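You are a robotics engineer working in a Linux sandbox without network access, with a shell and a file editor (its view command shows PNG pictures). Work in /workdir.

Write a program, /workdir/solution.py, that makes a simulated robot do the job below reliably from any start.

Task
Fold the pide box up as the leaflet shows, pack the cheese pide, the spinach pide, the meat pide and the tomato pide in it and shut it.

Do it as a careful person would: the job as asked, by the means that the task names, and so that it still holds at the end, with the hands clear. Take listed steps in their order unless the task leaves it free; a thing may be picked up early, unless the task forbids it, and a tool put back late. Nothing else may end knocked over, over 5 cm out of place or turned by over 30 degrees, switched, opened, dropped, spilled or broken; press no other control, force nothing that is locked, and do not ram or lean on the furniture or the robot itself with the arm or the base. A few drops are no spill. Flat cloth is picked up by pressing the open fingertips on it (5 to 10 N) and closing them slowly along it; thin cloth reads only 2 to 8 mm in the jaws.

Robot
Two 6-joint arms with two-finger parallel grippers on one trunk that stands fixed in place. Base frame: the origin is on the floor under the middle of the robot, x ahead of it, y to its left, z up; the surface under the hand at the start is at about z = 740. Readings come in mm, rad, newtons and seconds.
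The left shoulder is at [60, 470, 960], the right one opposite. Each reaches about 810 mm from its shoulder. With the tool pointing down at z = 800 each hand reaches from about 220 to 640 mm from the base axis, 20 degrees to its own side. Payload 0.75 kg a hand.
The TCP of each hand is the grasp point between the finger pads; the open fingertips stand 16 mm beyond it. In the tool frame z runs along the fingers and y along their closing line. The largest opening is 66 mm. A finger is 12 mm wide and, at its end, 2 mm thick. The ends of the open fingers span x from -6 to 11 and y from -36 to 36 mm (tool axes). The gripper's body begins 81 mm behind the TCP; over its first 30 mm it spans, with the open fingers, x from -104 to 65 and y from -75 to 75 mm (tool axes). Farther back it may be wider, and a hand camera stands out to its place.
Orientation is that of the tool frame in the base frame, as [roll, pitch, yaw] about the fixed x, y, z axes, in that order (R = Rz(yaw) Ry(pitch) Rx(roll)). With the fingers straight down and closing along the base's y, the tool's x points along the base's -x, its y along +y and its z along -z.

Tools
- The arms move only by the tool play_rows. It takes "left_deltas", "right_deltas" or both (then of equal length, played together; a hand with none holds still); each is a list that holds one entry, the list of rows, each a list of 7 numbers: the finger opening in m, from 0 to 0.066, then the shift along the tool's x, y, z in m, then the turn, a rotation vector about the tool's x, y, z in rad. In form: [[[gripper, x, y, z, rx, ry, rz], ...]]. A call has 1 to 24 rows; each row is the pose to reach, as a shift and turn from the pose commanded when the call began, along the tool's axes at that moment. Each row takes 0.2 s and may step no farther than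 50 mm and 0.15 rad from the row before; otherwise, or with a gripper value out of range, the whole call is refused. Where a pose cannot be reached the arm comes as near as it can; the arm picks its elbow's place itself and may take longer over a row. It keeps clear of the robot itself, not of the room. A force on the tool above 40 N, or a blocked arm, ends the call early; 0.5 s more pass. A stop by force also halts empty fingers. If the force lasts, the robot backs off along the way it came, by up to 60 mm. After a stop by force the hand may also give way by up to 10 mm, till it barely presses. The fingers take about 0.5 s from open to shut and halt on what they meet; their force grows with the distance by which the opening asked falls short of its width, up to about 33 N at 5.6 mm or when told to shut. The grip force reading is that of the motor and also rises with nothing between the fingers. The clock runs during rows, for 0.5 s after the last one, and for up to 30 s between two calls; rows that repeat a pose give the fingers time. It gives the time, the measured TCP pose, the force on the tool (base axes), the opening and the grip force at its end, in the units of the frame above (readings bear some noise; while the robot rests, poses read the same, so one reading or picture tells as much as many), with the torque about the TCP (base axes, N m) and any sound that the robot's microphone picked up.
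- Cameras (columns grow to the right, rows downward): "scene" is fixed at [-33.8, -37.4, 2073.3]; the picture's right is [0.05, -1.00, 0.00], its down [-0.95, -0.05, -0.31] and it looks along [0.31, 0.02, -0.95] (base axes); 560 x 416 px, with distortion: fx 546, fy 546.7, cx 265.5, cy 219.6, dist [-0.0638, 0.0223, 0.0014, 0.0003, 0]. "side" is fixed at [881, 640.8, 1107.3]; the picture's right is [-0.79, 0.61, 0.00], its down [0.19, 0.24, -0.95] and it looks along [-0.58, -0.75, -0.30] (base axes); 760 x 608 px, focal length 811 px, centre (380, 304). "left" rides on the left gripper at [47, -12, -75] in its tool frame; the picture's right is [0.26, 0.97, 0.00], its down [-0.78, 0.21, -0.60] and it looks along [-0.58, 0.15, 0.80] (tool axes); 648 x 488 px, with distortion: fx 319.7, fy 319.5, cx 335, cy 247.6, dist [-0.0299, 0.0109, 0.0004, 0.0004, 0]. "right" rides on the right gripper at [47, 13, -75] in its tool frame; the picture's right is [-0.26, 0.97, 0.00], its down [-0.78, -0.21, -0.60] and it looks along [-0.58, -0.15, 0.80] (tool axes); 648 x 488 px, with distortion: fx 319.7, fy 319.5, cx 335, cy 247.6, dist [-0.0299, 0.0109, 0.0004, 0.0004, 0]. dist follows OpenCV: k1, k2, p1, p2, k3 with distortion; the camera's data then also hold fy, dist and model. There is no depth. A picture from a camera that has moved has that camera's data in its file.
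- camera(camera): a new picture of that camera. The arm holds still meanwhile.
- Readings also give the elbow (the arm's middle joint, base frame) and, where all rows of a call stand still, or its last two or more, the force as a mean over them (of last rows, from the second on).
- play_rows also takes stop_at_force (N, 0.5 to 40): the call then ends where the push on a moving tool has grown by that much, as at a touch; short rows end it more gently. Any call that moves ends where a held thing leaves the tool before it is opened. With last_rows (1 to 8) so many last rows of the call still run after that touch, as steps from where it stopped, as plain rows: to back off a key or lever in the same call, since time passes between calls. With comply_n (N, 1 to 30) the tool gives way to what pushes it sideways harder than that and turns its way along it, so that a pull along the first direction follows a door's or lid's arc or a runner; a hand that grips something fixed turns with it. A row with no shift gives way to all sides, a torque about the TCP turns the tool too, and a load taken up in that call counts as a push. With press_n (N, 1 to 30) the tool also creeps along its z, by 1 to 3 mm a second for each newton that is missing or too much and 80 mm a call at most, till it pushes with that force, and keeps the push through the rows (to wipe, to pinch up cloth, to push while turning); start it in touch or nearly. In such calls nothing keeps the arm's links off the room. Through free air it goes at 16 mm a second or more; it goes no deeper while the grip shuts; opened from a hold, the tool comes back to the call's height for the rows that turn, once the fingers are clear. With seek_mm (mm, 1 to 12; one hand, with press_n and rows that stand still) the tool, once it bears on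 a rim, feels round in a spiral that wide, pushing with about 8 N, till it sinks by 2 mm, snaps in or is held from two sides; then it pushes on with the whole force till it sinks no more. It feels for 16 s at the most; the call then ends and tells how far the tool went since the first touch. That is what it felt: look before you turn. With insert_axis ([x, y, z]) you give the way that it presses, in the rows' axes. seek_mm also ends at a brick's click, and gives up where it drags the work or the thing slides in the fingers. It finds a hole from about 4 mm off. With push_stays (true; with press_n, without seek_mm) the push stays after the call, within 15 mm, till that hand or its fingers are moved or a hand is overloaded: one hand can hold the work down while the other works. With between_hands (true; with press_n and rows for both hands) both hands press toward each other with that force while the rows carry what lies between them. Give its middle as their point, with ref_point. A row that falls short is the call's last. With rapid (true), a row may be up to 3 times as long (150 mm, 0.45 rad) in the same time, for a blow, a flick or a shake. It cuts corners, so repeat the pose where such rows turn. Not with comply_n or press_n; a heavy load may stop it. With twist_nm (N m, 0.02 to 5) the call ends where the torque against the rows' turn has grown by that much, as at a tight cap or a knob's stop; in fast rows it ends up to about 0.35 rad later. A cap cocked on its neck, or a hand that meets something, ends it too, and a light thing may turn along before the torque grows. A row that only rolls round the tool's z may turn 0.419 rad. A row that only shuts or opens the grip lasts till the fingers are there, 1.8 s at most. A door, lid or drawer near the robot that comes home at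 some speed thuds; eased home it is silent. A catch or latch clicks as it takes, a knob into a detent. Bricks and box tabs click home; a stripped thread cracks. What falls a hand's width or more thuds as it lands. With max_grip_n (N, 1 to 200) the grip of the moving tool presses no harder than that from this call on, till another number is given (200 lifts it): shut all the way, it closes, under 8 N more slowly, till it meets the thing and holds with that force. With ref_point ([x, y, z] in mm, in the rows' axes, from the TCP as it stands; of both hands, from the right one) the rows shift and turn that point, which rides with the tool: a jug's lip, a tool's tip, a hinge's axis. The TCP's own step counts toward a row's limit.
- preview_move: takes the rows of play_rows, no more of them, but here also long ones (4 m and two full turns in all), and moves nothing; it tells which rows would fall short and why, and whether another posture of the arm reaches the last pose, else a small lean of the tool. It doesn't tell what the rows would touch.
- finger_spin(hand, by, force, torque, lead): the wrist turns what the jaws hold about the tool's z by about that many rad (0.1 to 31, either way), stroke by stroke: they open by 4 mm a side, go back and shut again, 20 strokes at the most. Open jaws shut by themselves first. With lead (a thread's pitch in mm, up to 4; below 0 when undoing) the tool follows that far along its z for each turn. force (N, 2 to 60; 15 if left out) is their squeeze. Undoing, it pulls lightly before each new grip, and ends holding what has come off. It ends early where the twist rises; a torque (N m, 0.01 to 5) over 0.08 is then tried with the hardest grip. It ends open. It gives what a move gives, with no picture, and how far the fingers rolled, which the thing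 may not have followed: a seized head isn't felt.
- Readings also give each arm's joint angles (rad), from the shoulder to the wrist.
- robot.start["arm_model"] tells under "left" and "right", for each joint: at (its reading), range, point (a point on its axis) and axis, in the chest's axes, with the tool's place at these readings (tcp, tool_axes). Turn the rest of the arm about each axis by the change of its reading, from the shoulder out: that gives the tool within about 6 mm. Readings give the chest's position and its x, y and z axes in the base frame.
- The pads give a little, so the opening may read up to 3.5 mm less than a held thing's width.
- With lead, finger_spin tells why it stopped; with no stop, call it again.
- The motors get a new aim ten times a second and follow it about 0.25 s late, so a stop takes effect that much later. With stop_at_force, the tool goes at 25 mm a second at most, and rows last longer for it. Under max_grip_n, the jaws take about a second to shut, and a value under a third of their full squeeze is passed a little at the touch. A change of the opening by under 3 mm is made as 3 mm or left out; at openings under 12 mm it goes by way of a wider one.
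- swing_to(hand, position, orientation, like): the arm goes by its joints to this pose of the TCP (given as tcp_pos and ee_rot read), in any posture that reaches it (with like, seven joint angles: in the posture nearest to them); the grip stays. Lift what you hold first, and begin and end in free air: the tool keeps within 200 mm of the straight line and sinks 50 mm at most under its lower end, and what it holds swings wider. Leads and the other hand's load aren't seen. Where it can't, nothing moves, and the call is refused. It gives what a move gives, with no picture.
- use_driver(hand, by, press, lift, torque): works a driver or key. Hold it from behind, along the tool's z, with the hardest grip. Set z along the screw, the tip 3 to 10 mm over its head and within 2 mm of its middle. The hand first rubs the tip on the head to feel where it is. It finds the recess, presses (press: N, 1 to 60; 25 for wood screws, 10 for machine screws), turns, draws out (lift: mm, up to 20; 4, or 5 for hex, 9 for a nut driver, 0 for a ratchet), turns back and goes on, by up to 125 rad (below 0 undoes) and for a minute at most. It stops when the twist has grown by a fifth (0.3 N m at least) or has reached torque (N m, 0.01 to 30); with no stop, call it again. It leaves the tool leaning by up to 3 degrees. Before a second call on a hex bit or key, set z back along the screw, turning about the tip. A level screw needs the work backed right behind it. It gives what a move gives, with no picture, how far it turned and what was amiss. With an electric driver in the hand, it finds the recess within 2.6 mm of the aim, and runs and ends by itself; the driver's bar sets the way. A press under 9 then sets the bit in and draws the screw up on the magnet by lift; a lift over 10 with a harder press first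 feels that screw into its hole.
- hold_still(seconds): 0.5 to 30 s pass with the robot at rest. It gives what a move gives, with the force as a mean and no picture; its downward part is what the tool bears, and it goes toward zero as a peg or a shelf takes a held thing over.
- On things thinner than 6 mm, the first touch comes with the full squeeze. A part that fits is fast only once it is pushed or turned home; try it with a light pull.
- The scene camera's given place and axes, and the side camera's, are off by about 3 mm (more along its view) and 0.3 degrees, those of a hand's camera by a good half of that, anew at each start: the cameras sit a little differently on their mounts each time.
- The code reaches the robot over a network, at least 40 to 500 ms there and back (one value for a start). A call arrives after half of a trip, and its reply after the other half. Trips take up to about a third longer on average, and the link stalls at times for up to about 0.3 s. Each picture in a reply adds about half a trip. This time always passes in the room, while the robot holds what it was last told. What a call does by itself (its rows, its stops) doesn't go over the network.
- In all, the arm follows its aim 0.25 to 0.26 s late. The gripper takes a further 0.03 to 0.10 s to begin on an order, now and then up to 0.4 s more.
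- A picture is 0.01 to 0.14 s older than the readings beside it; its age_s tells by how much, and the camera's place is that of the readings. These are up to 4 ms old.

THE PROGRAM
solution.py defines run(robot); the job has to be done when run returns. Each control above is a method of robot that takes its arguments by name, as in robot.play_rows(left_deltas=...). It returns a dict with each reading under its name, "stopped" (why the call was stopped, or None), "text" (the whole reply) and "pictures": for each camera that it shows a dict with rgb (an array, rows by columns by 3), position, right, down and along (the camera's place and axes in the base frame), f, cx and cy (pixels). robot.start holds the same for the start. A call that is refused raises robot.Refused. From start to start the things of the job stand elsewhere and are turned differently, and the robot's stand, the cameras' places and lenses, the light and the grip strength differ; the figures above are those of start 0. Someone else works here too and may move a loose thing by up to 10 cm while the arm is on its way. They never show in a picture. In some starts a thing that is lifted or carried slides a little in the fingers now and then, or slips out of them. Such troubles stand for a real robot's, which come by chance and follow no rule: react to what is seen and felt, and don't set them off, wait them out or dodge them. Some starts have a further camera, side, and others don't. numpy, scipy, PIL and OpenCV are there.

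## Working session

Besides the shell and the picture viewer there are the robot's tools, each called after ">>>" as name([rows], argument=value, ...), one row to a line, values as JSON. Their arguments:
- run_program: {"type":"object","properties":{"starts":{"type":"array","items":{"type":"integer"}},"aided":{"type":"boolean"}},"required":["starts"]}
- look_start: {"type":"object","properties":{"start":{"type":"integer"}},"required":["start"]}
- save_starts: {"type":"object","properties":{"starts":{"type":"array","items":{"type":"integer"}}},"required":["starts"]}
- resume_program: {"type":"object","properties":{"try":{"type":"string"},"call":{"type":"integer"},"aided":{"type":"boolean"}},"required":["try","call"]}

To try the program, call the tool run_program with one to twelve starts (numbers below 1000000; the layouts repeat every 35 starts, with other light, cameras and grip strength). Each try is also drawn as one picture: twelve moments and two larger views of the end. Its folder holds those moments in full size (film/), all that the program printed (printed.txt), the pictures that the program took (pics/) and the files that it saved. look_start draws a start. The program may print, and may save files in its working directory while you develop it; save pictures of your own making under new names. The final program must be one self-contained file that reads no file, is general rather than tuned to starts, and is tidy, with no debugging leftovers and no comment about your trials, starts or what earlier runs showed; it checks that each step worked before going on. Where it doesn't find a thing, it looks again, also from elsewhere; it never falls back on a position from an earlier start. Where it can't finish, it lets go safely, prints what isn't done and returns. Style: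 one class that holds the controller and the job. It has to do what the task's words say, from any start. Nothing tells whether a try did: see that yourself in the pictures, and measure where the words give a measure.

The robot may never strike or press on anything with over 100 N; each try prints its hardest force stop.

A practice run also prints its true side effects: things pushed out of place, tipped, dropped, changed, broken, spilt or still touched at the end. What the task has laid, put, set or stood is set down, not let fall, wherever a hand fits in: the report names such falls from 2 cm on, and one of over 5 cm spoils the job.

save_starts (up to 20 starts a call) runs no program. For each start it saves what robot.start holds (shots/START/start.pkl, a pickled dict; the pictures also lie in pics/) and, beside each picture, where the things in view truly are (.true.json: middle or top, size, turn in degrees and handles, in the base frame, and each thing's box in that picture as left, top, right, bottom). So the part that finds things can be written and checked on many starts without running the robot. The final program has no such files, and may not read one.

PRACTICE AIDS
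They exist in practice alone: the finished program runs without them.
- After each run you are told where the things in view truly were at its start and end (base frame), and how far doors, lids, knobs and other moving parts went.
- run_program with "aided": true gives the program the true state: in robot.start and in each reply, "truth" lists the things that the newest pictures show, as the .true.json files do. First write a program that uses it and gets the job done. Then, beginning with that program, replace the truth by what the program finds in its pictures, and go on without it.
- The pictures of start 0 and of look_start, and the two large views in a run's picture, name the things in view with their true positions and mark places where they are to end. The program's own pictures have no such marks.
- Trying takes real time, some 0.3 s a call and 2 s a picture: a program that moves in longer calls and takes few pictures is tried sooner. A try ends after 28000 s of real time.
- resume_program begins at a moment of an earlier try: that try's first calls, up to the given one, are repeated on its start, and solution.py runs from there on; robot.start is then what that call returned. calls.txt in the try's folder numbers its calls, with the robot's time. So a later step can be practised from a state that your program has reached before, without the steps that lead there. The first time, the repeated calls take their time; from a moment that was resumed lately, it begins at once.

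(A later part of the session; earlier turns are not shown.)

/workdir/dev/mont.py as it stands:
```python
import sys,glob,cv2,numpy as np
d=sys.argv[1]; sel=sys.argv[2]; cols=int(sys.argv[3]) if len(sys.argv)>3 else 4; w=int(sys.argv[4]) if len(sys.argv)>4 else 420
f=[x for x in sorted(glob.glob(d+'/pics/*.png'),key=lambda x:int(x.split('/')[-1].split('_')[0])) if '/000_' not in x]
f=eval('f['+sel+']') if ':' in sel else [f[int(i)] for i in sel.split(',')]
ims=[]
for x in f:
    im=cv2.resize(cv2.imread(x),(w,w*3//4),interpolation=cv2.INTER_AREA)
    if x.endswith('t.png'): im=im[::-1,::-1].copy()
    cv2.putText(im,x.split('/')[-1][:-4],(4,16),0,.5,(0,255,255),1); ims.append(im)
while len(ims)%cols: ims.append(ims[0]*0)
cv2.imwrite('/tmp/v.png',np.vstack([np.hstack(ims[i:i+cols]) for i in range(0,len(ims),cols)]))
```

```bash
cd /workdir/dev2; cat arms.py job.py
```

```text
from geo import *


class Arms:
    def start_arms(self):
        self.command = {hand: self.read_pose(hand) for hand in HANDS}
        self.aim = {hand: self.joints(hand) for hand in HANDS}
        self.asked = {hand: self.opening(hand) for hand in HANDS}
        self.load, self.trend, self.rubbing = ({hand: np.zeros(6) for hand in HANDS} for _ in range(3))
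        self.trim = {hand: np.zeros(12) for hand in HANDS}
        self.trim_doubt = {hand: np.diag((vec(6, 6, 6, 10, 10, 5, 1, 5, 4, 2, 2, 1, 1, 3, 2, 1, 1, 1) / 1000) ** 2)
                           for hand in HANDS}

    def read_pose(self, hand):
        return vec(*self.reply[hand + '_tcp_pos']), Rotation.from_euler('xyz', self.reply[hand + '_ee_rot']).as_matrix()

    def joints(self, hand):
        q = np.array(self.reply[hand + '_joint angles'])[[0, 1, 3, 4, 5, 6]] * JOINT_SIGN[hand]
        return (q + nudged(hand, q, *self.read_pose(hand))) / 2

    def opening(self, hand):
        return self.reply[hand + '_finger_gap']

    def pose(self, hand):
        return forward(hand, self.joints(hand) + self.error(hand))

    def goal(self, hand):
        return forward(hand, self.aim[hand] + self.error(hand))

    def force(self, hand):
        """The force on the fingers in the box's frame, with the joints' friction taken out."""
        slope = jacobian(hand, self.joints(hand))
        torques = slope.T @ np.r_[self.reply[hand + '_wrist_force'], self.reply[hand + '_torque']] + FRICTION * self.rubbing[hand]
        weight = 1 / (0.4 * FRICTION + 0.1)
        return np.linalg.lstsq(slope[:3].T * weight[:, None], torques * weight, rcond=None)[0] @ self.box_frame()[1]

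    def fingertip(self, hand, finger=0):
        """Where a fingertip, or the middle between the two, is in the box's frame."""
        (position, tool), (origin, axes) = self.pose(hand), self.box_frame()
        return (position + tool @ (TIP + vec(0, finger * self.opening(hand) / 2, 0)) - origin) @ axes

    def waypoint(self, tip, tool, opening, finger=0, push=(0, 0, 0)):
        """The pose, opening and load that put a fingertip, or the middle between the two, at a point of the box's frame."""
        origin, axes = self.box_frame()
        tool, force = axes @ tool, axes @ vec(*push)
        arm = tool @ (TIP + vec(0, finger * opening / 2, 0))
        return origin + axes @ vec(*tip) - arm, tool, opening, np.r_[force, np.cross(arm, force) / 1000]

    def line(self, hand, waypoints, pace=35, spin=7):
        """A path of straight pieces, with at most pace mm and spin degrees to a row."""
        path, last = [], (*self.goal(hand), self.asked[hand], self.load[hand])
        for waypoint in waypoints:
            shift, swing = waypoint[0] - last[0], rotvec(last[1].T @ waypoint[1])
            size = max(np.linalg.norm(shift) / pace, np.degrees(np.linalg.norm(swing)) / spin,
                       np.linalg.norm(waypoint[3] - last[3]) / 6, 0.5)
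            for t in steps(0, 1, 1 / size):
                q = inverse(hand, last[0] + t * shift, last[1] @ turn(t * swing)) - self.error(hand)
                path.append((q, last[2] + t * (waypoint[2] - last[2]), last[3] + t * (waypoint[3] - last[3])))
            last = waypoint
        return path

    def arc(self, hand, waypoint):
        """A path through free air that is straight in the joints."""
        first, last = self.aim[hand], inverse(hand, *waypoint[:2]) - self.error(hand)
        size = max(np.linalg.norm(waypoint[0] - self.goal(hand)[0]) / 40, np.abs(last - first).max() / 0.125, 0.5)
        return [(first + t * (last - first), waypoint[2], np.zeros(6)) for t in steps(0, 1, 1 / size)]

    def commands(self, hand, path):
        """The poses to command for a path, allowing for sag, friction and load."""
        poses, self.trend[hand] = [], np.zeros(6)
        for q, opening, load in path:
            give = jacobian(hand, q).T @ load / STIFFNESS
            step = np.clip((q - self.aim[hand]) / 0.0015, -1, 1)
            if step.any() or not self.trend[hand].any():
                self.trend[hand] = step + (1 - np.abs(step)) * np.clip(give / 0.008, -1, 1)
            self.aim[hand], self.asked[hand], self.load[hand] = q, opening, load
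            sag, band = slack(hand, q)
            q = q + give - sag - self.trim[hand][:6] + (band + self.trim[hand][6:]) * self.trend[hand]
            self.check(hand, q, opening)  #dev
            q[2] = max(q[2], STRAIGHTEST)
            poses.append((*forward(hand, q), opening))
        return poses

    def play(self, paths, free=False, rest=0, carrying=False, **options):
        """Plays the hands' paths together; free ones touch nothing. False if the robot broke off.

        The robot also stops when card passes out from between the jaws; that matters only when carrying."""
        length = max(map(len, paths.values())) + rest
        poses = {hand: self.commands(hand, path + path[-1:] * (length - len(path))) for hand, path in paths.items()}
        before = {hand: self.joints(hand) for hand in paths}
        rows, restarts = [{hand: poses[hand][i] for hand in paths} for i in range(length)], 0
        while rows:
            rows = self.within_limits(rows)
            count = -(-len(rows) // -(-len(rows) // 24))
            stopped = self.send(rows[:count], options)
            if stopped and 'left the tool' in stopped and not carrying and restarts < 5:
                count, restarts = int(re.search(r'\d+|$', stopped)[0] or count) - 1, restarts + 1
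            elif stopped:
                for hand in paths:
                    self.aim[hand], self.load[hand] = self.joints(hand), np.zeros(6)
                return False
            rows = rows[count:]
        for hand in paths:
            moved = np.abs(self.joints(hand) - before[hand])
            kept = self.rubbing[hand] * (self.rubbing[hand] * self.trend[hand] > 0)
            self.rubbing[hand] = np.where(moved > 0.002, self.trend[hand], kept)
            self.log_move(hand, moved, free)  #dev
            if free:
                self.learn(hand, moved)
        return True

    def within_limits(self, targets):
        """Rows that lead through these poses in steps that the robot accepts."""
        rows, last = [], self.command
        for target in targets:
            moves = {hand: (pose[0] - last[hand][0], rotvec(last[hand][1].T @ pose[1])) for hand, pose in target.items()}
            size = max(max(np.linalg.norm(shift) / 49, np.linalg.norm(swing) / 0.147, 0.5) for shift, swing in moves.values())
            rows += [{hand: (last[hand][0] + t * shift, last[hand][1] @ turn(t * swing), target[hand][2])
                      for hand, (shift, swing) in moves.items()} for t in steps(0, 1, 1 / size)]
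            last = target
        return rows

    def send(self, rows, options):
        """One call of play_rows. Gives the reason if it ended early."""
        deltas = {}
        for hand in rows[0]:
            position, tool = self.command[hand]
            deltas[hand + '_deltas'] = [[[float(np.clip(row[hand][2], 0, 66)) / 1000, *(row[hand][0] - position) @ tool / 1000,
                                          *rotvec(tool.T @ row[hand][1])] for row in rows]]
            self.command[hand] = rows[-1][hand][:2]
            spread = np.eye(18)
            spread[:3, 3:6] = np.cross(np.eye(3), self.command[hand][0] - position).T / 1000
            self.trim_doubt[hand] = spread @ self.trim_doubt[hand] @ spread.T
        self.hear(self.robot.play_rows(**deltas, **options))
        stopped = self.reply['stopped']
        if stopped or 'out of reach' in self.reply['text']:
            for hand in HANDS if stopped else rows[0]:
                self.command[hand] = self.read_pose(hand)
                self.trim_doubt[hand][:6, :6] += LOST_COMMAND / 25
            for hand in set(HANDS) - set(rows[0]):
                if stopped and self.load[hand].any():
                    self.play({hand: [(self.aim[hand], self.asked[hand], self.load[hand])]})
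            return stopped or 'out of reach'

    def hear(self, reply):
        self.reply = reply
        self.clicked = getattr(self, 'clicked', False) or 'click' in reply['text']
        self.log_call()  #dev

    def learn(self, hand, moved):
        """Corrects the record of the commanded pose, and the sag and friction, from where a free move ended."""
        q, doubt = self.joints(hand), self.trim_doubt[hand]
        miss = q - self.aim[hand]
        doubt[6:12, 6:12] += np.diag(vec(0.5, 2, 2, 0.5, 1, 0.5) / 1000) ** 2 * min(1, moved[:3].max() / 0.3)
        slope = np.c_[np.linalg.pinv(jacobian(hand, q), 0.01), np.eye(6), -np.diag(self.trend[hand])]
        sliding = (moved > 0.004) & (np.abs(self.trend[hand]) > 0.99)
        noise = np.diag(np.where(sliding, vec(1.5, 1.5, 2, 3, 2.5, 3), vec(4, 15, 10, 5, 6, 5)) / 1000) ** 2
        idle = vec(0, 0, 0, 1, 0, -np.cos(q[4])) * 0.004 / (np.sin(q[4]) ** 2 + 0.02)
        noise += np.outer(idle, idle)
        if miss @ np.linalg.solve(slope @ doubt @ slope.T + noise, miss) > 30:
            doubt[:6, :6] += LOST_COMMAND
            self.note('   lost command', hand, miss * 1000)  #dev
        gain = doubt @ slope.T @ np.linalg.inv(slope @ doubt @ slope.T + noise)
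        change, (position, tool) = gain @ miss, self.command[hand]
        self.trim_doubt[hand] = doubt - gain @ slope @ doubt
        self.command[hand] = position + change[:3] * 1000, turn(change[3:6]) @ tool
        self.trim[hand] = self.trim[hand] + change[6:]

    def move(self, hand, waypoints, pace=35, spin=7, **options):
        return self.play({hand: self.line(hand, waypoints, pace, spin)}, **options)

    def wait(self, seconds):
        self.hear(self.robot.hold_still(seconds=seconds))

    def fly(self, hand, waypoint):
        return self.play({hand: self.arc(hand, waypoint)}, free=True)

    def settle(self, hand, waypoint, pace=15):
        """Goes to a waypoint through free air, and once more if the hand is not quite there."""
        self.move(hand, [waypoint], pace, free=True)
        for _ in range(2):
            self.note('      settle', hand, self.pose(hand)[0] - waypoint[0])  #dev
            if np.linalg.norm(self.pose(hand)[0] - waypoint[0]) < 1.3:
                break
            self.aim[hand] = self.joints(hand)
            self.move(hand, [waypoint], free=True)

    def withdrawal(self, hand, height, opening=None):
        """A path that takes the load off a hand and then raises it."""
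        position, tool = self.goal(hand)
        if self.load[hand].any():
            position = self.pose(hand)[0]
        openings = (self.asked[hand], self.asked[hand], self.asked[hand] if opening is None else opening)
        return self.line(hand, [(position + rise * UP, tool, opening, np.zeros(6))
                                for rise, opening in zip((0, min(12, height), height), openings)])

    def lift(self, hand, height, opening=None):
        self.play({hand: self.withdrawal(hand, height, opening)}, free=height > 30)
from geo import *


class Job:
    def __init__(self, robot):
        self.robot, self.reply = robot, robot.start
        self.start_arms()
        self.start_estimate()

    # Looking

    def picture(self, camera):
        reply = self.robot.camera(camera=camera)
        self.log_picture(camera, reply)  #dev
        return self.prepare(camera, reply['pictures'][camera])

    def absorb(self, picture, reach=0, span=10):
        """Takes a picture into the estimate if the blank shows in it within reach of where it is expected."""
        start = self.sweep(picture, reach, reach / 5) if reach else self.state
        state, doubt, found, missed = self.fit(picture, start, span)
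        good = found.sum() >= 15 and missed.sum() < 0.2 * found.sum()
        self.log_fit(picture, state, doubt, found, missed, good)  #dev
        if good:
            self.state, self.doubt = state, doubt
        return good

    def look(self, camera, reach=0, span=10):
        return self.absorb(self.picture(camera), reach, span)

    def loosen(self, shift, spin):
        """Allows for the blank having slid by about so many mm and degrees."""
        self.doubt[BOX, BOX] += np.diag(vec(shift, shift, spin) ** 2)

    def find_blank(self):
        self.forget(BOX, (100, 100, 30), (330, -30, 8))
        return self.absorb(self.prepare('scene', self.reply['pictures']['scene']), 170, 7)

    def calibrate(self):
        """Shows the blank to both hand cameras from several sides, to find where the hands truly are."""
        pictures = [self.prepare(hand, self.reply['pictures'][hand]) for hand in HANDS]
        centre = self.state[BOX][1]
        for x, aside, height, tilt, lean, roll in SURVEY:
            poses = {hand: (vec(x, k * max(k * centre + 120 + k * 60, 50) + k * aside, TABLE + height),
                            tilted(-k * tilt, lean, k * roll), 66) for hand, k in zip(HANDS, (1, -1))}
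            self.play({hand: self.arc(hand, poses[hand]) for hand in HANDS}, free=True)
            pictures += [self.picture(hand) for hand in HANDS]
        for first in range(2):
            self.sight_fingers(pictures[first::2])
        doubt = self.doubt.copy()
        for reach in (90, 0):
            self.doubt = doubt.copy()
            for picture in pictures[2:]:
                self.absorb(picture, reach, 15)

    # Moving and holding the blank

    def shove(self, goal):
        """Slides the blank to a place and turn under a fingertip of each hand."""
        spots, fingers = {'left': vec(20, 215, CARD), 'right': vec(20, -110, CARD)}, {'left': 1, 'right': -1}

        def pressing(hand, height=0, push=(0, 0, 0)):
            return self.waypoint(spots[hand] + height * UP, tilted(-20 * fingers[hand]), 66, fingers[hand], push)
        self.play({hand: self.arc(hand, pressing(hand, 70)) for hand in HANDS}, free=True)
        for hand in HANDS:
            self.look(hand)
        self.play({hand: self.line(hand, [pressing(hand, 8)], 20) for hand in HANDS}, free=True)
        self.play({hand: self.line(hand, [pressing(hand, 0, -8 * UP)], 4) for hand in HANDS})
        for _ in range(4):
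            start, miss = self.state[BOX].copy(), goal - self.state[BOX]
            if np.abs(miss * (1, 1, 3)).max() < 4:
                break
            spots = {hand: self.fingertip(hand, fingers[hand]) for hand in HANDS}
            shift = vec(*miss[:2], 0) @ about('z', start[2])
            for hand in HANDS: self.status(hand, fingers[hand], 'pressing')  #dev
            waypoints = {hand: [] for hand in HANDS}
            for t in steps(0, 1, 8 / np.linalg.norm(miss * (1, 1, 3))):
                self.state[BOX] = start + t * miss
                for hand in HANDS:
                    drag = unit((shift + np.radians(miss[2]) * np.cross(UP, spots[hand])) * (1, 1, 0))
                    waypoints[hand].append(pressing(hand, 0, 4 * drag - 8 * UP))
            self.play({hand: self.line(hand, waypoints[hand]) for hand in HANDS})
            for hand in HANDS: self.status(hand, fingers[hand], 'dragged')  #dev
            self.loosen(12, 4)
            self.look('scene', 30, 5)
            for hand in HANDS:
                self.look(hand)
        self.play({hand: self.withdrawal(hand, 70) for hand in HANDS}, free=True)
        self.loosen(2, 1)

    def hold(self, hand, x, y, tool, force=14):
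        """Presses the blank to the table with the closed fingertips."""
        tip = vec(x, y, CARD + 1)
        self.fly(hand, self.waypoint(tip + 75 * UP, tool, 0))
        self.move(hand, [self.waypoint(tip + 10 * UP, tool, 0)], 20, free=True)
        self.move(hand, [self.waypoint(tip, tool, 0, push=-force * UP)], 4)
        self.status(hand, 0, 'holds')  #dev

    # Getting hold of a panel that lies flat

    def prise(self, hand, panel, x, lean, peak=42):
        """Nips a flat panel between its edge and the card behind its crease, and bends it up far enough to stay off the table."""
        crease, way, edge = extent(panel)
        opening, drop = abs(edge - crease) + 2.5, 5 * abs(cos_sin(lean)[1])

        def outer(beyond, height, push=(0, 0, 0)):
            return self.waypoint((x, edge + way * beyond, drop + height), tilted(-6.5 * way, lean), opening, way, push)
        self.fly(hand, outer(7, 70))
        self.look(hand)
        self.move(hand, [outer(7, 25)], 20, free=True)
        self.look(hand)
        self.settle(hand, outer(7, 9))
        self.move(hand, [outer(7, 0, (0, 0, -5))], 4)
        self.status(hand, way, 'on table')  #dev
        self.move(hand, [outer(-2, 0, (0, -5 * way, -4))], 3)
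        self.status(hand, way, 'at edge')  #dev
        slip = self.fingertip(hand, way) - (x, edge, drop)
        heel = vec(x, crease - 2.5 * way, CARD)

        def nip(angle, squeeze=5):
            chord = spot(panel, {panel: angle}, x, edge, -0.5) - heel
            tool = tilted(way * np.degrees(np.arctan2(chord[2], way * chord[1])), lean)
            position, tool, span, load = self.waypoint(heel + slip + drop * UP, tool, np.linalg.norm(chord), -way, -18 * UP)
            return position, tool, span - squeeze, load
        self.move(hand, [nip(0, 0), nip(0)], spin=3)
        self.status(hand, -way, 'squeezed')  #dev
        self.move(hand, [nip(angle) for angle in steps(0, peak, 4)])
        self.status(hand, -way, 'peak')  #dev
        rest = sprung(peak)
        self.move(hand, [nip(angle) for angle in steps(peak, rest + 3, 5)] + [nip(rest, squeeze) for squeeze in (1, -4)])
        self.lift(hand, 25, 66)
        self.loosen(4, 2)
        self.expect(panel, rest)

    def scoop(self, hand, panel, x, lean, tilt=33):
        """Slips a finger under a raised edge and closes the jaws on the panel as it lifts it. Gives the depth of the hold."""
        _, way, edge = extent(panel)
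        tool, height = tilted(-way * tilt, lean), spot(panel, self.folds(), x, edge, -CARD / 2)[2]
        rest = min(range(60), key=lambda angle: abs(spot(panel, bent(panel, angle), x, edge, -CARD / 2)[2] - height))
        depth = min(14, (height - 2.5 - 5 * abs(cos_sin(lean)[1])) / -tool[2, 2])

        def under(angle, opening, back=0):
            tip = spot(panel, bent(panel, angle), x, edge, -CARD / 2) + depth * tool[:, 2] + vec(0, way * back, 0)
            return self.waypoint(tip, tool, opening, way)

        def room(angle):
            cos, sin = cos_sin(angle + tilt)
            return (depth * cos + 3) / sin + 7
        position, *others = under(rest, 45, 12)
        self.move(hand, [(position + (depth + 22) * UP, *others)], free=True)
        self.move(hand, [(position, *others)], 10, free=True)
        self.status(hand, way, 'before edge')  #dev
        self.move(hand, [under(rest, 42)] + [under(angle, room(angle)) for angle in steps(rest, 90 - tilt, 7)], 8)
        self.move(hand, [(*under(90 - tilt, CARD)[:2], 0, np.zeros(6))], rest=1)
        self.status(hand, 0, 'pinched')  #dev
        return depth

    # The folds

    def fold_side(self, side):
        """Raises a side wall by its front ear, creases it past upright, and turns the ear in."""
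        hand, wall, ear = 'right', named(side, 'side'), named(side, 'front ear')
        inward, upright = (20, 84) if side == NEAR else (8, 90)
        self.shove(WORK_PLACE[side])
        self.mark('shoved ' + wall)  #dev
        self.hold('left', -52 * side, 28, tilted(-32))
        self.prise(hand, ear, 131 * side, -side * inward)
        self.look(hand)
        self.mark('prised ' + wall)  #dev
        depth = self.scoop(hand, ear, 136 * side, -side * inward, 35)
        grip = side * (136 - 6 * cos_sin(inward)[1]), extent(ear)[2] + depth - 6

        def held(raised, turned, swung=upright, opening=0, pull=0, back=0):
            folds = {wall: raised, ear: turned}
            axes, (cos, sin) = placed(ear, folds)[1], cos_sin(swung)
            tool = aligned(axes[:, 2], axes @ vec(side * sin, -cos, 0))
            push = pull * placed(wall, {wall: raised + 0.7 * turned})[1][:, 2]
            return self.waypoint(spot(ear, folds, *grip) + (6 - back) * tool[:, 2], tool, opening, push=push)
        self.move(hand, [held(angle, 55, np.interp(angle, (0, 85), (-inward, upright)), pull=5) for angle in steps(0, 85, 5)],
                  max_grip_n=16)
        self.status(hand, 0, 'wall 85'); self.peek(hand)  #dev
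        self.move(hand, [held(93 - angle / 7, angle) for angle in steps(55, 0, 7)] + [held(angle, min(0, 2 * (137 - angle))) for angle in steps(93, 148, 5)],
                  max_grip_n=200)
        self.wait(10)
        self.status(hand, 0, 'wall 140'); self.peek(hand)  #dev
        self.move(hand, [held(angle, min(0, 2 * (137 - angle))) for angle in steps(148, 90, 6)]
                  + [held(max(86, 90 - angle / 8), angle) for angle in steps(0, 158, 8)], spin=8.3)
        self.status(hand, 0, 'ear 150'); self.peek(hand)  #dev
        self.move(hand, [held(np.interp(angle, (88, 120), (91, 86)), angle) for angle in steps(158, 88, 8)]
                  + [held(91, 88, opening=16, back=back) for back in (0, 0, 60)], spin=8.3)
        self.expect(wall, 87, 6)
        self.expect(ear, 84, 10)
        self.loosen(3, 1.5)
        self.lift('left', 70, 66)
        for camera in HANDS:
            self.look(camera, span=15)
        self.mark('folded ' + wall)  #dev

    def fold_front(self, skip=False):
        """Raises the front wall and rolls its inner wall over the ears till the tabs click."""
        hand, panel = 'right', 'inner wall'
        edge = extent(panel)[2]
        if not skip:
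            self.hold('left', -10, 70, tilted(-45), 22)
            self.prise(hand, 'wall top', 0, 0, 48)
            self.look(hand)
        self.mark('prised front')  #dev
        depth = self.scoop(hand, panel, 0, 0, 35)

        def held(wall, hem, strain=0, opening=0, back=0):
            tool = tilted(90 - wall - hem)
            return self.waypoint(spot(panel, hemmed(wall, hem), 0, edge + depth) - back * tool[:, 2], tool, opening,
                                 push=strain * (9 * tool[:, 1] + 5 * tool[:, 2]))
        self.move(hand, [held(34 + 4 * t, 21 + 73 * t, min(1, 3 * t) * 0.7) for t in steps(0, 1, 0.1)])
        self.status(hand, 0, 'hemmed'); self.peek(hand)  #dev
        self.move(hand, [held(wall, 132 - wall) for wall in steps(38, 80, 7)], rest=3)
        self.status(hand, 0, 'raised'); self.peek(hand)  #dev
        self.move(hand, [held(wall, 50) for wall in steps(80, 38, 7)] + [held(38, 50, 0, 14, back) for back in (0, 0, depth + 25)])
        self.peek(hand)  #dev
        self.mark('raised front')  #dev

    def roll_front(self):
        hand, panel = 'right', 'inner wall'
        edge = extent(panel)[2]

        def raising(wall, back=0, height=0):
            folds, tool = {'front wall': wall}, tilted(np.interp(wall, (40, 80), (50, 66)))
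            return self.waypoint(spot('front wall', folds, 0, -122, -CARD / 2) - back * tool[:, 2] + height * UP, tool, 66, -1,
                                 placed('front wall', folds)[1][:, 2] * np.interp(wall, (30, 80), (0, 6)))

        def rolling(hem):
            folds, tilt = hemmed(89, hem), np.interp(hem, (40, 60, 95, 120, 140), (58, 44, 21, 8, 0))
            tip = spot(panel, folds, 0, edge + 9, -CARD / 2)
            push = placed(panel, folds)[1][:, 2] * np.interp(hem, (50, 100, 150), (0, 5, 0))
            return self.waypoint(tip, tilted(tilt), (tip[1] + 88.5) / cos_sin(tilt)[0] - np.interp(hem, (90, 150), (0, 2)), 1,
                                 push + vec(0, np.interp(hem, (50, 100, 150), (5, 2, 3)), 0))
        self.move(hand, [raising(14, 70, 35), raising(14, 70)], 25, free=True)
        self.move(hand, [raising(14)] + [raising(wall) for wall in steps(14, 88, 8)], 15)
        self.status(hand, -1, 'wall up'); self.peek(hand)  #dev
        for a, b in ((34, 90), (90, 135), (135, 160), (160, 176)):
            self.move(hand, [rolling(hem) for hem in steps(a, b, 6)], 15)
            self.status(hand, 1, f'hem {b}'); self.peek(hand)  #dev
        position, tool, _, load = rolling(180)
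        self.move(hand, [(position, tool, 0, load)], rest=2)
        self.status(hand, 1, 'squeezed'); self.peek(hand)  #dev
        self.mark('squeezed front')  #dev
```

```bash
cd /workdir/dev2; cat dev.py dry.py o.sh; cat ../solution.py; ls /workdir; ls /workdir/tries | tail -8
```

```text
"""Development harness: logging, marks, dry runs."""
import pickle, copy, time, os, traceback
from geo import *
from arms import Arms
from eyes import Eyes
from job import Job
np.set_printoptions(precision=1,suppress=True,linewidth=220)
TRUE={n:'pide box '+n.replace('near','left').replace('far','right').replace('wing','lid wing').replace('flap','lid flap') for n in CREASES}
SHORT={n:''.join(w[0] for w in n.split()) for n in CREASES}|{'front wall':'FW','wall top':'WT','inner wall':'IW','back wall':'BW','lid':'LID','flap':'FLAP'}
def true_box(seen):
    folds={n:seen[t]['now'] for n,t in TRUE.items() if t in seen}
    P=[(spot(n,folds,*(PANELS[n][3].min(0)+PANELS[n][3].max(0))/2)[:2],seen[t]['centre'][:2]) for n,t in TRUE.items() if t in seen and (PANELS[n][0]=='base' or PANELS[n][0] in folds) and 'wing' not in n and 'inner' not in n]
    if 'pide box' in seen: P.append(((0,0),seen['pide box']['centre'][:2]))
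    if len(P)<4: return (vec(*seen['pide box']['centre'][:2],seen['pide box']['yaw']) if 'pide box' in seen else None),folds
    A,B=(np.array(x,float) for x in zip(*P)); H=(A-A.mean(0)).T@(B-B.mean(0)); y=np.degrees(np.arctan2(H[0,1]-H[1,0],H[0,0]+H[1,1]))
    return vec(*(B.mean(0)-about('z',y)[:2,:2]@A.mean(0)),y),folds
class Dev(Job,Arms,Eyes):
    KEEP=('robot','out','marks','pics','debug','moves')
    def __init__(s,robot,resume=None):
        s.out=open('out.txt','w',buffering=1); s.marks={}; s.pics=[]; s.moves=[]; s.n=0; s.seen={}; s.flags={}; s.robot=robot
        if resume:
            s.__dict__.update(pickle.load(open(f'/workdir/runs/{resume[0]}/marks.pkl','rb'))[resume[1]])
        else: Job.__init__(s,robot)
    def note(s,*a): print(f'[{s.n} {s.reply["time_s"]:.0f}s]',*a,file=s.out)
    def log_call(s):
        s.n+=1; r=s.reply
        extra=[l for l in r['text'].split('\n') if not l.split(':')[0] in r and 'allow a turn' not in l and 'stops so far' not in l]
        if extra or r['stopped']: s.note('   !!',r['stopped'],extra)
    def log_picture(s,camera,reply):
        s.n+=1; s.seen={t['name']:t for t in (reply.get('truth') or [])}
        s.pics.append(dict(camera=camera,n=s.n,picture=reply['pictures'][camera],seen=s.seen,vars=s.snapshot()))
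    def log_move(s,h,moved,free):
        s.moves.append(dict(n=s.n,hand=h,aim=s.aim[h].copy(),q=s.joints(h),trend=s.trend[h].copy(),trim=s.trim[h].copy(),moved=moved,free=free,load=s.load[h].copy(),cmd=inverse(h,*s.command[h]),wrench=np.r_[s.reply[h+'_wrist_force'],s.reply[h+'_torque']]))
    def truth(s):
        box,folds=true_box(s.seen); return box,{SHORT[n]:round(a) for n,a in folds.items() if abs(a)>1.5}
    def log_fit(s,p,state,doubt,found,missed,good):
        box,folds=s.truth(); c=p['camera']; d=''
        if c in HANDS:
            def rel(st): P,R=forward(c,p['joints']+s.error(c,st)); o,B=s.box_frame(st); return B.T@(P+R@TIP-o)
            d=f'tip {rel(state)} moved {rel(state)-rel(s.state)}'
        s.note('  see',c,'ok' if good else 'BAD',f'{found.sum()}/{missed.sum()}',d,'box',state[BOX],'' if box is None else f'err {state[BOX]-box}',{SHORT[n]:round(a) for n,a in s.folds(state).items() if abs(a)>1.5} or '',folds or '')
        px,f,m,_=s.debug; im=p['rgb'].copy()
        for u,ff,mm in zip(px,f,m): cv2.circle(im,tuple(np.rint(u).astype(int)),2,(0,0,255) if ff else (255,0,0) if mm else (255,255,0),-1)
        cv2.imwrite(f'fit_{s.n:03d}_{c}.jpg',im[:,:,::-1])
    def peek(s,camera='scene'):
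        s.log_picture(camera,s.robot.camera(camera=camera)); b=s.seen.get('pide box'); s.note('  peek',camera,*s.truth(),b and b['tilt'] or '')
    def status(s,h,f=0,tag=''):
        (p,R),(g,G),B=s.pose(h),s.goal(h),s.box_frame()[1]
        s.note(tag,h,'tip',s.fingertip(h,f),'err',(p-g)@B,'rot',np.degrees(rotvec(R@G.T))@B,'F',s.force(h),'gap',s.opening(h))
    def check(s,h,q,g):
        a=s.aim[h]; bad=[]
        if min(q[2],a[2])<.72: bad.append(f'reach {q[2]:.2f}')
        if abs(a[3])>2.8 or abs(a[5])>2.9 or not .25<a[4]<2.1 or a[1]>1.2: bad.append(f'joints {np.round(a,2).tolist()}')
        P,R=s.goal(h)
        G=np.array([[x*(1-t)+X*t,y*(g/2+2+20*t),16-62*t] for t in np.linspace(0,1,8) for x,X in ((-1,-27),(10,21)) for y in (-1,1)]+[[x,y,z] for x in (-104,-55) for y in (-22,22) for z in (-98,-135)]+[[x,y,z] for x in (45,65) for y in (-24,24) for z in (-76,-95)]+[[x,y,z] for x in (-30,14) for y in (-max(52,42+g/2),max(52,42+g/2)) for z in (-70,-105)])@R.T+P
        d=np.hypot(np.clip(G[:,0]-178,0,None),np.clip(G[:,2]-838,0,None)).min()
        if d<10: bad.append(f'stand {d:.0f}')
        if G[32:,2].min()<752: bad.append(f'table {G[32:,2].min()-740:.0f}')
        def balls(k):
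            P,R=s.goal(k); return [(P+R@c,r) for c,r in gripper_balls(s.asked[k])]+[(P-R[:,2]*z,r) for z,r in ((115,38),(150,45),(200,52))]
        d=min(np.linalg.norm(c-C)-r-R for c,r in balls('left') for C,R in balls('right'))
        if d<15: bad.append(f'hands {d:.0f}')
        for b in bad:
            k=(s.n,h,b.split()[0])
            if k not in s.flags: s.flags[k]=b; s.note('   CHECK',h,b,'line',[f.lineno for f in traceback.extract_stack() if f.filename.endswith('job.py')])
    def snapshot(s): return copy.deepcopy({k:v for k,v in s.__dict__.items() if k not in s.KEEP and k!='reply'}|{'reply':{k:v for k,v in s.reply.items() if k!='pictures'}})
    def mark(s,name='end'): s.marks[name]=s.snapshot(); s.note('MARK',name,s.n)
    def dump(s):
        s.mark(); pickle.dump(s.moves,open('moves.pkl','wb')); pickle.dump(s.pics,open('pics.pkl','wb')); pickle.dump(s.marks,open('marks.pkl','wb'))
"""Runs solution.py against an ideal robot, to catch unreachable poses and typos."""
import sys,runpy,os,pickle
sys.path[:0]=['/workdir/dev2','/workdir/dev']; import dev,util; from geo import *
os.makedirs('/tmp/dry',exist_ok=True); os.chdir('/tmp/dry'); D=dev.Dev
S=int(sys.argv[1]) if len(sys.argv)>1 else 25
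def send(s,rows,options):
    for h in rows[0]:
        s.command[h]=rows[-1][h][:2]; q=s.aim[h]; P,R=forward(h,q); j=q*JOINT_SIGN[h]
        s.reply.update({h+'_joint angles':[j[0],j[1],0,*j[2:]],h+'_tcp_pos':P,h+'_ee_rot':Rotation.from_matrix(R).as_euler('xyz'),h+'_finger_gap':max(s.asked[h],2.5)})
    D.last=s; s.n+=1; s.reply['time_s']+=.9+.2*len(rows)
def find(s): c,y=util.boxpose(util.truth(S)); s.state[BOX]=[*c,y]; return True
D.send=send; D.find_blank=find; D.picture=lambda s,c:{'camera':c}; D.absorb=lambda s,*a,**k:True; D.sight_fingers=D.peek=D.status=D.learn=lambda *a,**k:None
D.dump=lambda s:print('time',s.reply['time_s'],'calls',s.n)
class Rb:
    def hold_still(s,seconds): return D.last.reply
    start=pickle.load(open(f'/workdir/shots/{S}/start.pkl','rb'))
try: runpy.run_path('/workdir/solution.py')['run'](Rb())
finally: os.system('grep -E "CHECK|MARK" out.txt')
#!/bin/bash
# o.sh START [pattern]: the last run's log
d=$(ls -d /workdir/runs/*_start$1 | tail -1); echo $d; grep -E "${2:-.}" $d/out.txt | sed "s/  */ /g; s/\[ /[/g; s/'//g; s/; the commanded pose is now the measured one//" | cut -c1-${3:-190}
import sys; sys.path.insert(0,'/workdir/dev2')
from dev import *
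def run(robot):
    a=Dev(robot,resume=('042_start25','prised front'))
    try:
        a.fold_front(True); a.roll_front()
    finally: a.dump()
dev
dev2
pics
runs
shots
solution.py
start0ls: cannot access '/workdir/tries': No such file or directory
```

```bash
cd /workdir/dev2; cat eyes.py; ls /workdir/runs | tail; ls /workdir/runs/040_start25 /workdir/start0/pics; cat mont.py
```

```text
from geo import *


class Eyes:
    def start_estimate(self):
        self.state, spread = np.zeros(STATES), np.full(STATES, 0.15)
        self.mount, self.seen_from = {}, {}
        self.tints = {camera: np.zeros(len(TINTS)) for camera in MOUNT}
        for hand in HANDS:
            spread[OFFSET[hand]] = vec(30, 20, 30, 50, 60, 60) / 1000
            spread[DRIFT[hand]] = DRIFT_SIZE
            spread[MOUNT[hand]] = vec(1.7, 1.7, 1.7, 0.003, 0.003, 0.003)
            position, tool = self.read_pose(hand)
            axes, place = told_view(self.reply['pictures'][hand])
            self.mount[hand] = tool.T @ axes, tool.T @ (place - position)
            self.seen_from[hand] = self.joints(hand)
        spread[MOUNT['scene']] = vec(4, 4, 6, 0.006, 0.006, 0.006)
        self.mount['scene'] = told_view(self.reply['pictures']['scene'])
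        self.state[BOX] = 330, -30, 0
        self.doubt = np.diag(spread ** 2)

    def forget(self, part, spread, value=None):
        self.doubt[part, :] = self.doubt[:, part] = 0
        index = np.atleast_1d(np.arange(STATES)[part])
        self.doubt[index, index] = np.square(spread)
        if value is not None:
            self.state[part] = value

    def expect(self, crease, angle, spread=5):
        self.forget(FOLD[crease], spread, angle)

    def folds(self, state=None):
        state = self.state if state is None else state
        return {name: state[i] for name, i in FOLD.items()}

    def box_frame(self, state=None):
        x, y, yaw = (self.state if state is None else state)[BOX]
        return vec(x, y, TABLE), about('z', yaw)

    def error(self, hand, state=None):
        state = self.state if state is None else state
        return state[OFFSET[hand]] + state[DRIFT[hand]]

    def on_mount(self, camera, state):
        axes, place = self.mount[camera]
        error = state[MOUNT[camera]]
        return turn(error[3:]) @ axes, place + error[:3]

    def view(self, picture, state=None):
        state, camera = self.state if state is None else state, picture['camera']
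        axes, place = self.on_mount(camera, state)
        if camera == 'scene':
            return axes, place
        position, tool = forward(camera, picture['joints'] + self.error(camera, state))
        return tool @ axes, position + tool @ place

    def prepare(self, camera, picture):
        """Adds to a picture what the estimates need: the arm's joints and how far each pixel is card-coloured."""
        picture = dict(picture, camera=camera)
        if camera in HANDS:
            axes, place = told_view(picture)
            tool = axes @ self.mount[camera][0].T
            q = picture['joints'] = nudged(camera, self.joints(camera), place - tool @ self.mount[camera][1], tool)
            keep = np.exp(-np.abs(q - self.seen_from[camera]).max() / 0.5)
            self.seen_from[camera], part = q, DRIFT[camera]
            self.state[part] *= keep
            self.doubt[part, :] *= keep
            self.doubt[:, part] *= keep
            self.doubt[part, part] += np.diag(DRIFT_SIZE ** 2) * (1.02 - keep ** 2)
        rgb = cv2.GaussianBlur(picture['rgb'].astype(np.float32), (0, 0), 0.8) + 4
        picture['warmth'] = np.log(rgb[..., 0] / rgb[..., 1])
        picture['light'] = rgb.mean(2) * self.open_view(picture)
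        return picture

    def open_view(self, picture):
        """Which pixels the robot's own stand, arms and fingers leave free."""
        camera, view, (height, width) = picture['camera'], self.view(picture), picture['rgb'].shape[:2]
        pixels = np.stack(np.meshgrid(np.arange(1.5, width, 4), np.arange(1.5, height, 4)), -1)
        way = unit(rays(picture, view, pixels))
        walls = (STAND[:, None] - view[1]) / way
        hidden = np.maximum(walls.min(0).max(1), 0) < walls.max(0).min(1)
        for hand in set(HANDS) - {camera}:
            position, tool, _, (shoulder, _, elbow, wrist, *_) = links(hand, self.joints(hand) + self.error(hand))
            balls = [(a + (b - a) * t, radius) for t in np.linspace(0, 1, 9)
                     for a, b, radius in ((shoulder, elbow, 45), (elbow, wrist, 42), (wrist, position - 70 * tool[:, 2], 42))]
            balls += [(position + tool @ point, radius) for point, radius in gripper_balls(self.opening(hand))]
            for centre, radius in balls:
                ahead = way @ (centre - view[1])
                hidden |= (ahead > 0) & (np.sum((centre - view[1]) ** 2) - ahead ** 2 < (radius + 4) ** 2)
        free = np.uint8(~hidden.reshape(pixels.shape[:2])).repeat(4, 0).repeat(4, 1)[:height, :width].copy()
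        if camera in HANDS:
            finger = np.vstack([FINGER_EDGE, [(-27, 6, -55), (21, 26, -42), (16, 4, -45), (5, 40, -45)]])
            for k in (-1, 1):
                corners = project(picture, self.on_mount(camera, self.state), (finger + [0, self.opening(camera) / 2, 0]) * [1, k, 1])
                hull = cv2.convexHull(np.int32(corners))
                cv2.polylines(cv2.fillConvexPoly(free, hull, 0), [hull], True, 0, 7)
        return free

    def refine(self, state, predict, measured, noise, softness):
        """The state that best fits the measurements and what was known before, its covariance, and the misfits."""
        size = np.sqrt(np.diag(self.doubt))
        misfit = measured - predict(state)
        slope = np.zeros((len(misfit), STATES))
        for i in predict.parts:
            nudge = np.eye(STATES)[i] * (1e-4 if size[i] < 0.1 else 1e-2)
            slope[:, i] = (predict(state + nudge) + misfit - measured) / nudge[i]
        best, left = state, misfit
        for _ in range(4):
            weight = min(1, 40 / max(len(misfit), 1)) / (noise ** 2 + (softness / 3) ** 2 + left ** 2 / 2)
            doubt = np.linalg.solve(np.eye(STATES) + self.doubt @ (slope.T * weight) @ slope, self.doubt)
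            best = self.state + doubt @ (slope.T * weight) @ (misfit + slope @ (state - self.state))
            left = misfit - slope @ (best - state)
        return best, (doubt + doubt.T) / 2, left

    def sight_fingers(self, pictures):
        """Finds how a hand's camera sits on its mount from the outline of the open fingers."""
        hand, lens = pictures[0]['camera'], pictures[0]
        points, directions = along_outline(FINGER_EDGE, 2, 2)
        points = np.vstack([(points + [0, 33, 0]) * [1, k, 1] for k in (-1, 1)])
        directions = np.vstack([directions * [1, k, 1] for k in (-1, 1)])
        layers = [np.log(cv2.GaussianBlur(p['rgb'][..., i].astype(np.float32), (0, 0), 0.8) + 10)
                  for p in pictures for i in range(3)]
        state = self.state
        for span in (16, 10, 6, 3, 2):
            pixels = project(lens, self.on_mount(hand, state), points)
            normal = unit(project(lens, self.on_mount(hand, state), points + directions / 10) - pixels) @ [[0, -1], [1, 0]]
            offsets = np.arange(-span - 1, span + 1.1, 0.5)
            cuts = np.array([sample(layer, pixels[:, None] + offsets[:, None] * normal[:, None]) for layer in layers])
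            shift, _ = peak_of(np.abs(cuts[..., 4:] - cuts[..., :-4]).mean(0), offsets[2:-2])

            def predict(trial):
                return (project(lens, self.on_mount(hand, trial), points) * normal).sum(1)
            predict.parts = range(STATES)[MOUNT[hand]]
            state, doubt, misfit = self.refine(state, predict, (pixels * normal).sum(1) + shift, 0.3, span - 2)
        self.state, self.doubt = state, doubt
        return np.median(np.abs(misfit))

    def panel_frames(self, state):
        origin, axes = self.box_frame(state)
        folds = self.folds(state)
        frames = [placed(name, folds) for name in PANELS]
        return np.array([origin + axes @ shift for shift, _ in frames]), np.array([axes @ fold for _, fold in frames])

    def skyline(self, picture, state):
        """The blank's edges that should show against the table: panel, point, pixel and outward direction."""
        view = self.view(picture, state)
        shifts, turns = self.panel_frames(state)
        axes = turns[RIM_PANEL]
        points = shifts[RIM_PANEL] + np.einsum('nij,nj->ni', axes, RIM_POINT)
        outward = np.einsum('nij,nj->ni', axes, RIM_OUTWARD)
        pixels = project(picture, view, points)
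        normal = unit(project(picture, view, points + np.cross(axes[..., 2], outward)) - pixels + 1e-9) @ [[0, -1], [1, 0]]
        normal *= np.where(((project(picture, view, points + outward) - pixels) * normal).sum(1) < 0, -1, 1)[:, None]
        face = np.sign(((project(picture, view, points + axes[..., 2]) - pixels) * normal).sum(1)) * CARD / 2
        points = points + axes[..., 2] * face[:, None]
        pixels = project(picture, view, points)
        depth = (points - view[1]) @ view[0][:, 2]
        clear = (depth > 40) & (np.abs(pixels - 300).max(1) < 600)
        for distance in (3, 7):
            direction = rays(picture, view, pixels + distance * normal)
            for shift, fold, (_, _, _, outline) in zip(shifts, turns, PANELS.values()):
                start, way = (view[1] - shift) @ fold, direction @ fold
                reach = (CARD / 2 - start[2]) / (way[:, 2] + 1e-9)
                hit = (start + way * reach[:, None])[:, None, :2] - outline
                sides = unit(np.roll(outline, -1, 0) - outline)
                clear &= (reach < 0) | ((hit[..., 1] * sides[:, 0] - hit[..., 0] * sides[:, 1]).min(1) < -0.8)
        return (RIM_PANEL[clear], (RIM_POINT + face[:, None] * UP)[clear], pixels[clear], normal[clear], depth[clear])

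    def cardness(self, picture):
        """1 where a pixel has the colour of card, -1 where it has that of the table."""
        if 'cardness' not in picture:
            grid = np.stack(np.meshgrid(np.arange(190, 480, 6), np.arange(-400, 400, 6), TABLE), -1).reshape(-1, 3)
            pixels = project(picture, self.view(picture), grid)
            warmth, light = sample(picture['warmth'], pixels), sample(picture['light'], pixels)
            shade = 0.25 * np.median(light[light > 0]) if light.any() else 0
            counts = self.tints[picture['camera']]
            counts += np.exp(-((warmth[light > shade, None] - TINTS) / 0.025) ** 2).sum(0)
            paired = np.sqrt(counts) + np.sqrt(np.interp(TINTS - CARD_OVER_TABLE, TINTS, counts))
            picture['tint'] = TINTS[np.argmax(paired * (TINTS > 0.04))]
            picture['cardness'] = np.clip((picture['warmth'] - picture['tint'] + 0.1) / 0.09, -1, 1) * (picture['light'] > shade)
        return picture['cardness']

    def sweep(self, picture, reach, spin):
        """The state with the blank shifted and turned to where its outline fits a picture best."""
        view, cardness = self.view(picture), self.cardness(picture).astype(np.float32)
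        _, _, pixels, normal, depth = self.skyline(picture, self.state)
        if len(pixels) < 10:
            return self.state
        cell = 3 if reach > 40 else 2
        origin, half = self.box_frame()[0], int((420 + reach) / cell)
        rim = at_height(picture, view, pixels, TABLE + 1)
        outward = unit(at_height(picture, view, pixels + normal, TABLE + 1) - rim)
        span = np.arange(-half, half + 1) * cell
        ground = np.stack(np.meshgrid(span, span, 1), -1)[:, :, 0] + origin
        ground = sample(cardness, project(picture, view, ground))
        card, table = (cv2.GaussianBlur(np.clip(k * ground, 0, 1), (0, 0), 1) for k in (1, -1))
        shifts = np.stack(np.meshgrid(*[np.arange(-int(reach / cell), int(reach / cell) + 1)] * 2), -1).reshape(-1, 2)
        best = (-np.inf, None)
        for angle in np.r_[0, steps(0, spin, 1.5), steps(0, -spin, 1.5)]:
            cells = [np.clip(np.rint((rim - origin + k * outward) @ about('z', angle).T / cell)[::2, :2].astype(int)
                             + half + shifts[:, None], 0, 2 * half) @ [1, 2 * half + 1] for k in (-3 * cell, 3 * cell)]
            score = (card.take(cells[0]) * table.take(cells[1]) - 0.5 * table.take(cells[0])).sum(1)
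            score -= 0.002 * (np.linalg.norm(shifts, axis=1) * cell + 3 * abs(angle))
            best = max(best, (score.max(), (*shifts[score.argmax()] * cell, angle)), key=lambda found: found[0])
        state = self.state.copy()
        state[BOX] += best[1]
        return state

    def fit(self, picture, state, span):
        """Fits the blank's outline to a picture. Gives state, covariance, and per panel the edges found and missed."""
        camera, cardness = picture['camera'], self.cardness(picture)
        for span in [s for s in (32, 22, 15, 10, 7) if s <= span] + [5, 3]:
            panel, point, pixels, normal, depth = self.skyline(picture, state)
            offsets = np.arange(-span - 3, span + 3.1, 0.5)
            cuts = pixels[:, None] + offsets[:, None] * normal[:, None]
            warmth, kind = sample(picture['warmth'], cuts, np.nan), sample(cardness, cuts)
            border = (kind[:, :-12] > 0.4) & (kind[:, 12:] < -0.4)
            shift, height = peak_of(np.where(border, np.nan_to_num(warmth[:, 4:-8] - warmth[:, 8:-4]), 0), offsets[6:-6])
            seen = height > 0.05

            def predict(trial):
                shifts, turns = self.panel_frames(trial)
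                points = shifts[panel[seen]] + np.einsum('nij,nj->ni', turns[panel[seen]], point[seen])
                return (project(picture, self.view(picture, trial), points) * normal[seen]).sum(1)
            parts = [MOUNT[camera], BOX] + ([OFFSET[camera], DRIFT[camera]] if camera in HANDS else [])
            predict.parts = [i for part in parts for i in range(STATES)[part]] + list(FOLD.values())
            noise = np.hypot(0.5, 0.3 * picture['f'] / depth[seen])
            state, doubt, misfit = self.refine(state, predict, ((pixels * normal).sum(1) + shift)[seen], noise, span - 3)
        found = np.zeros(len(panel), bool)
        found[seen] = np.abs(misfit) < 2.5 * noise
        inside, outside = (sample(cardness, pixels + k * normal) for k in (-4, 4))
        bare = at_height(picture, self.view(picture, state), pixels + 4 * normal, TABLE)[:, 0] < BOARD_NEAREST
        missed = ~found & ((inside < -0.6) | ((inside > 0.6) & (outside > 0.6) & bare))
        self.debug = pixels, found, missed, misfit  #dev
        return state, doubt, np.bincount(panel[found], minlength=len(PANELS)), np.bincount(panel[missed], minlength=len(PANELS))
035_start25
036_start25
037_start25
037_start4
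038_start25
039_start25
040_start25
041_start25
042_start25
043_start25
/workdir/runs/040_start25:
calls.txt
film
film.png
fit_014_left.jpg
fit_015_right.jpg
fit_019_scene.jpg
fit_020_left.jpg
fit_021_right.jpg
fit_023_scene.jpg
fit_024_left.jpg
fit_025_right.jpg
fit_031_right.jpg
fit_033_right.jpg
fit_042_right.jpg
fit_058_left.jpg
fit_059_right.jpg
fit_061_left.jpg
fit_062_right.jpg
fit_066_scene.jpg
fit_067_left.jpg
fit_068_right.jpg
fit_074_right.jpg
fit_076_right.jpg
fit_085_right.jpg
fit_101_left.jpg
fit_102_right.jpg
fit_107_right.jpg
fit_109_right.jpg
fit_118_right.jpg
marks.pkl
moves.pkl
out.txt
pics
pics.pkl
printed.txt
solution.py

/workdir/start0/pics:
000_left.json
000_left.png
000_right.json
000_right.png
000_scene.json
000_scene.png
000_side.json
000_side.png
import sys,glob,cv2,numpy as np
d=sys.argv[1]; ns=sys.argv[2].split(','); cols=int(sys.argv[3]) if len(sys.argv)>3 else 3; w=int(sys.argv[4]) if len(sys.argv)>4 else 520
ims=[]
for n in ns:
    f=glob.glob(f'{d}/fit_{int(n):03d}_*.jpg') or [x for x in glob.glob(f'{d}/pics/*.png') if int(x.split('/')[-1].split('_')[0])==int(n)]
    for x in f[:1]:
        im=cv2.resize(cv2.imread(x),(w,w*3//4),interpolation=cv2.INTER_AREA)
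        if x[:-4].endswith('t'): im=im[::-1,::-1].copy()
        cv2.putText(im,x.split('/')[-1][:-4],(4,16),0,.5,(0,255,255),1); ims.append(im)
while len(ims)%cols: ims.append(ims[0]*0)
cv2.imwrite('/tmp/v.png',np.vstack([np.hstack(ims[i:i+cols]) for i in range(0,len(ims),cols)]))
```

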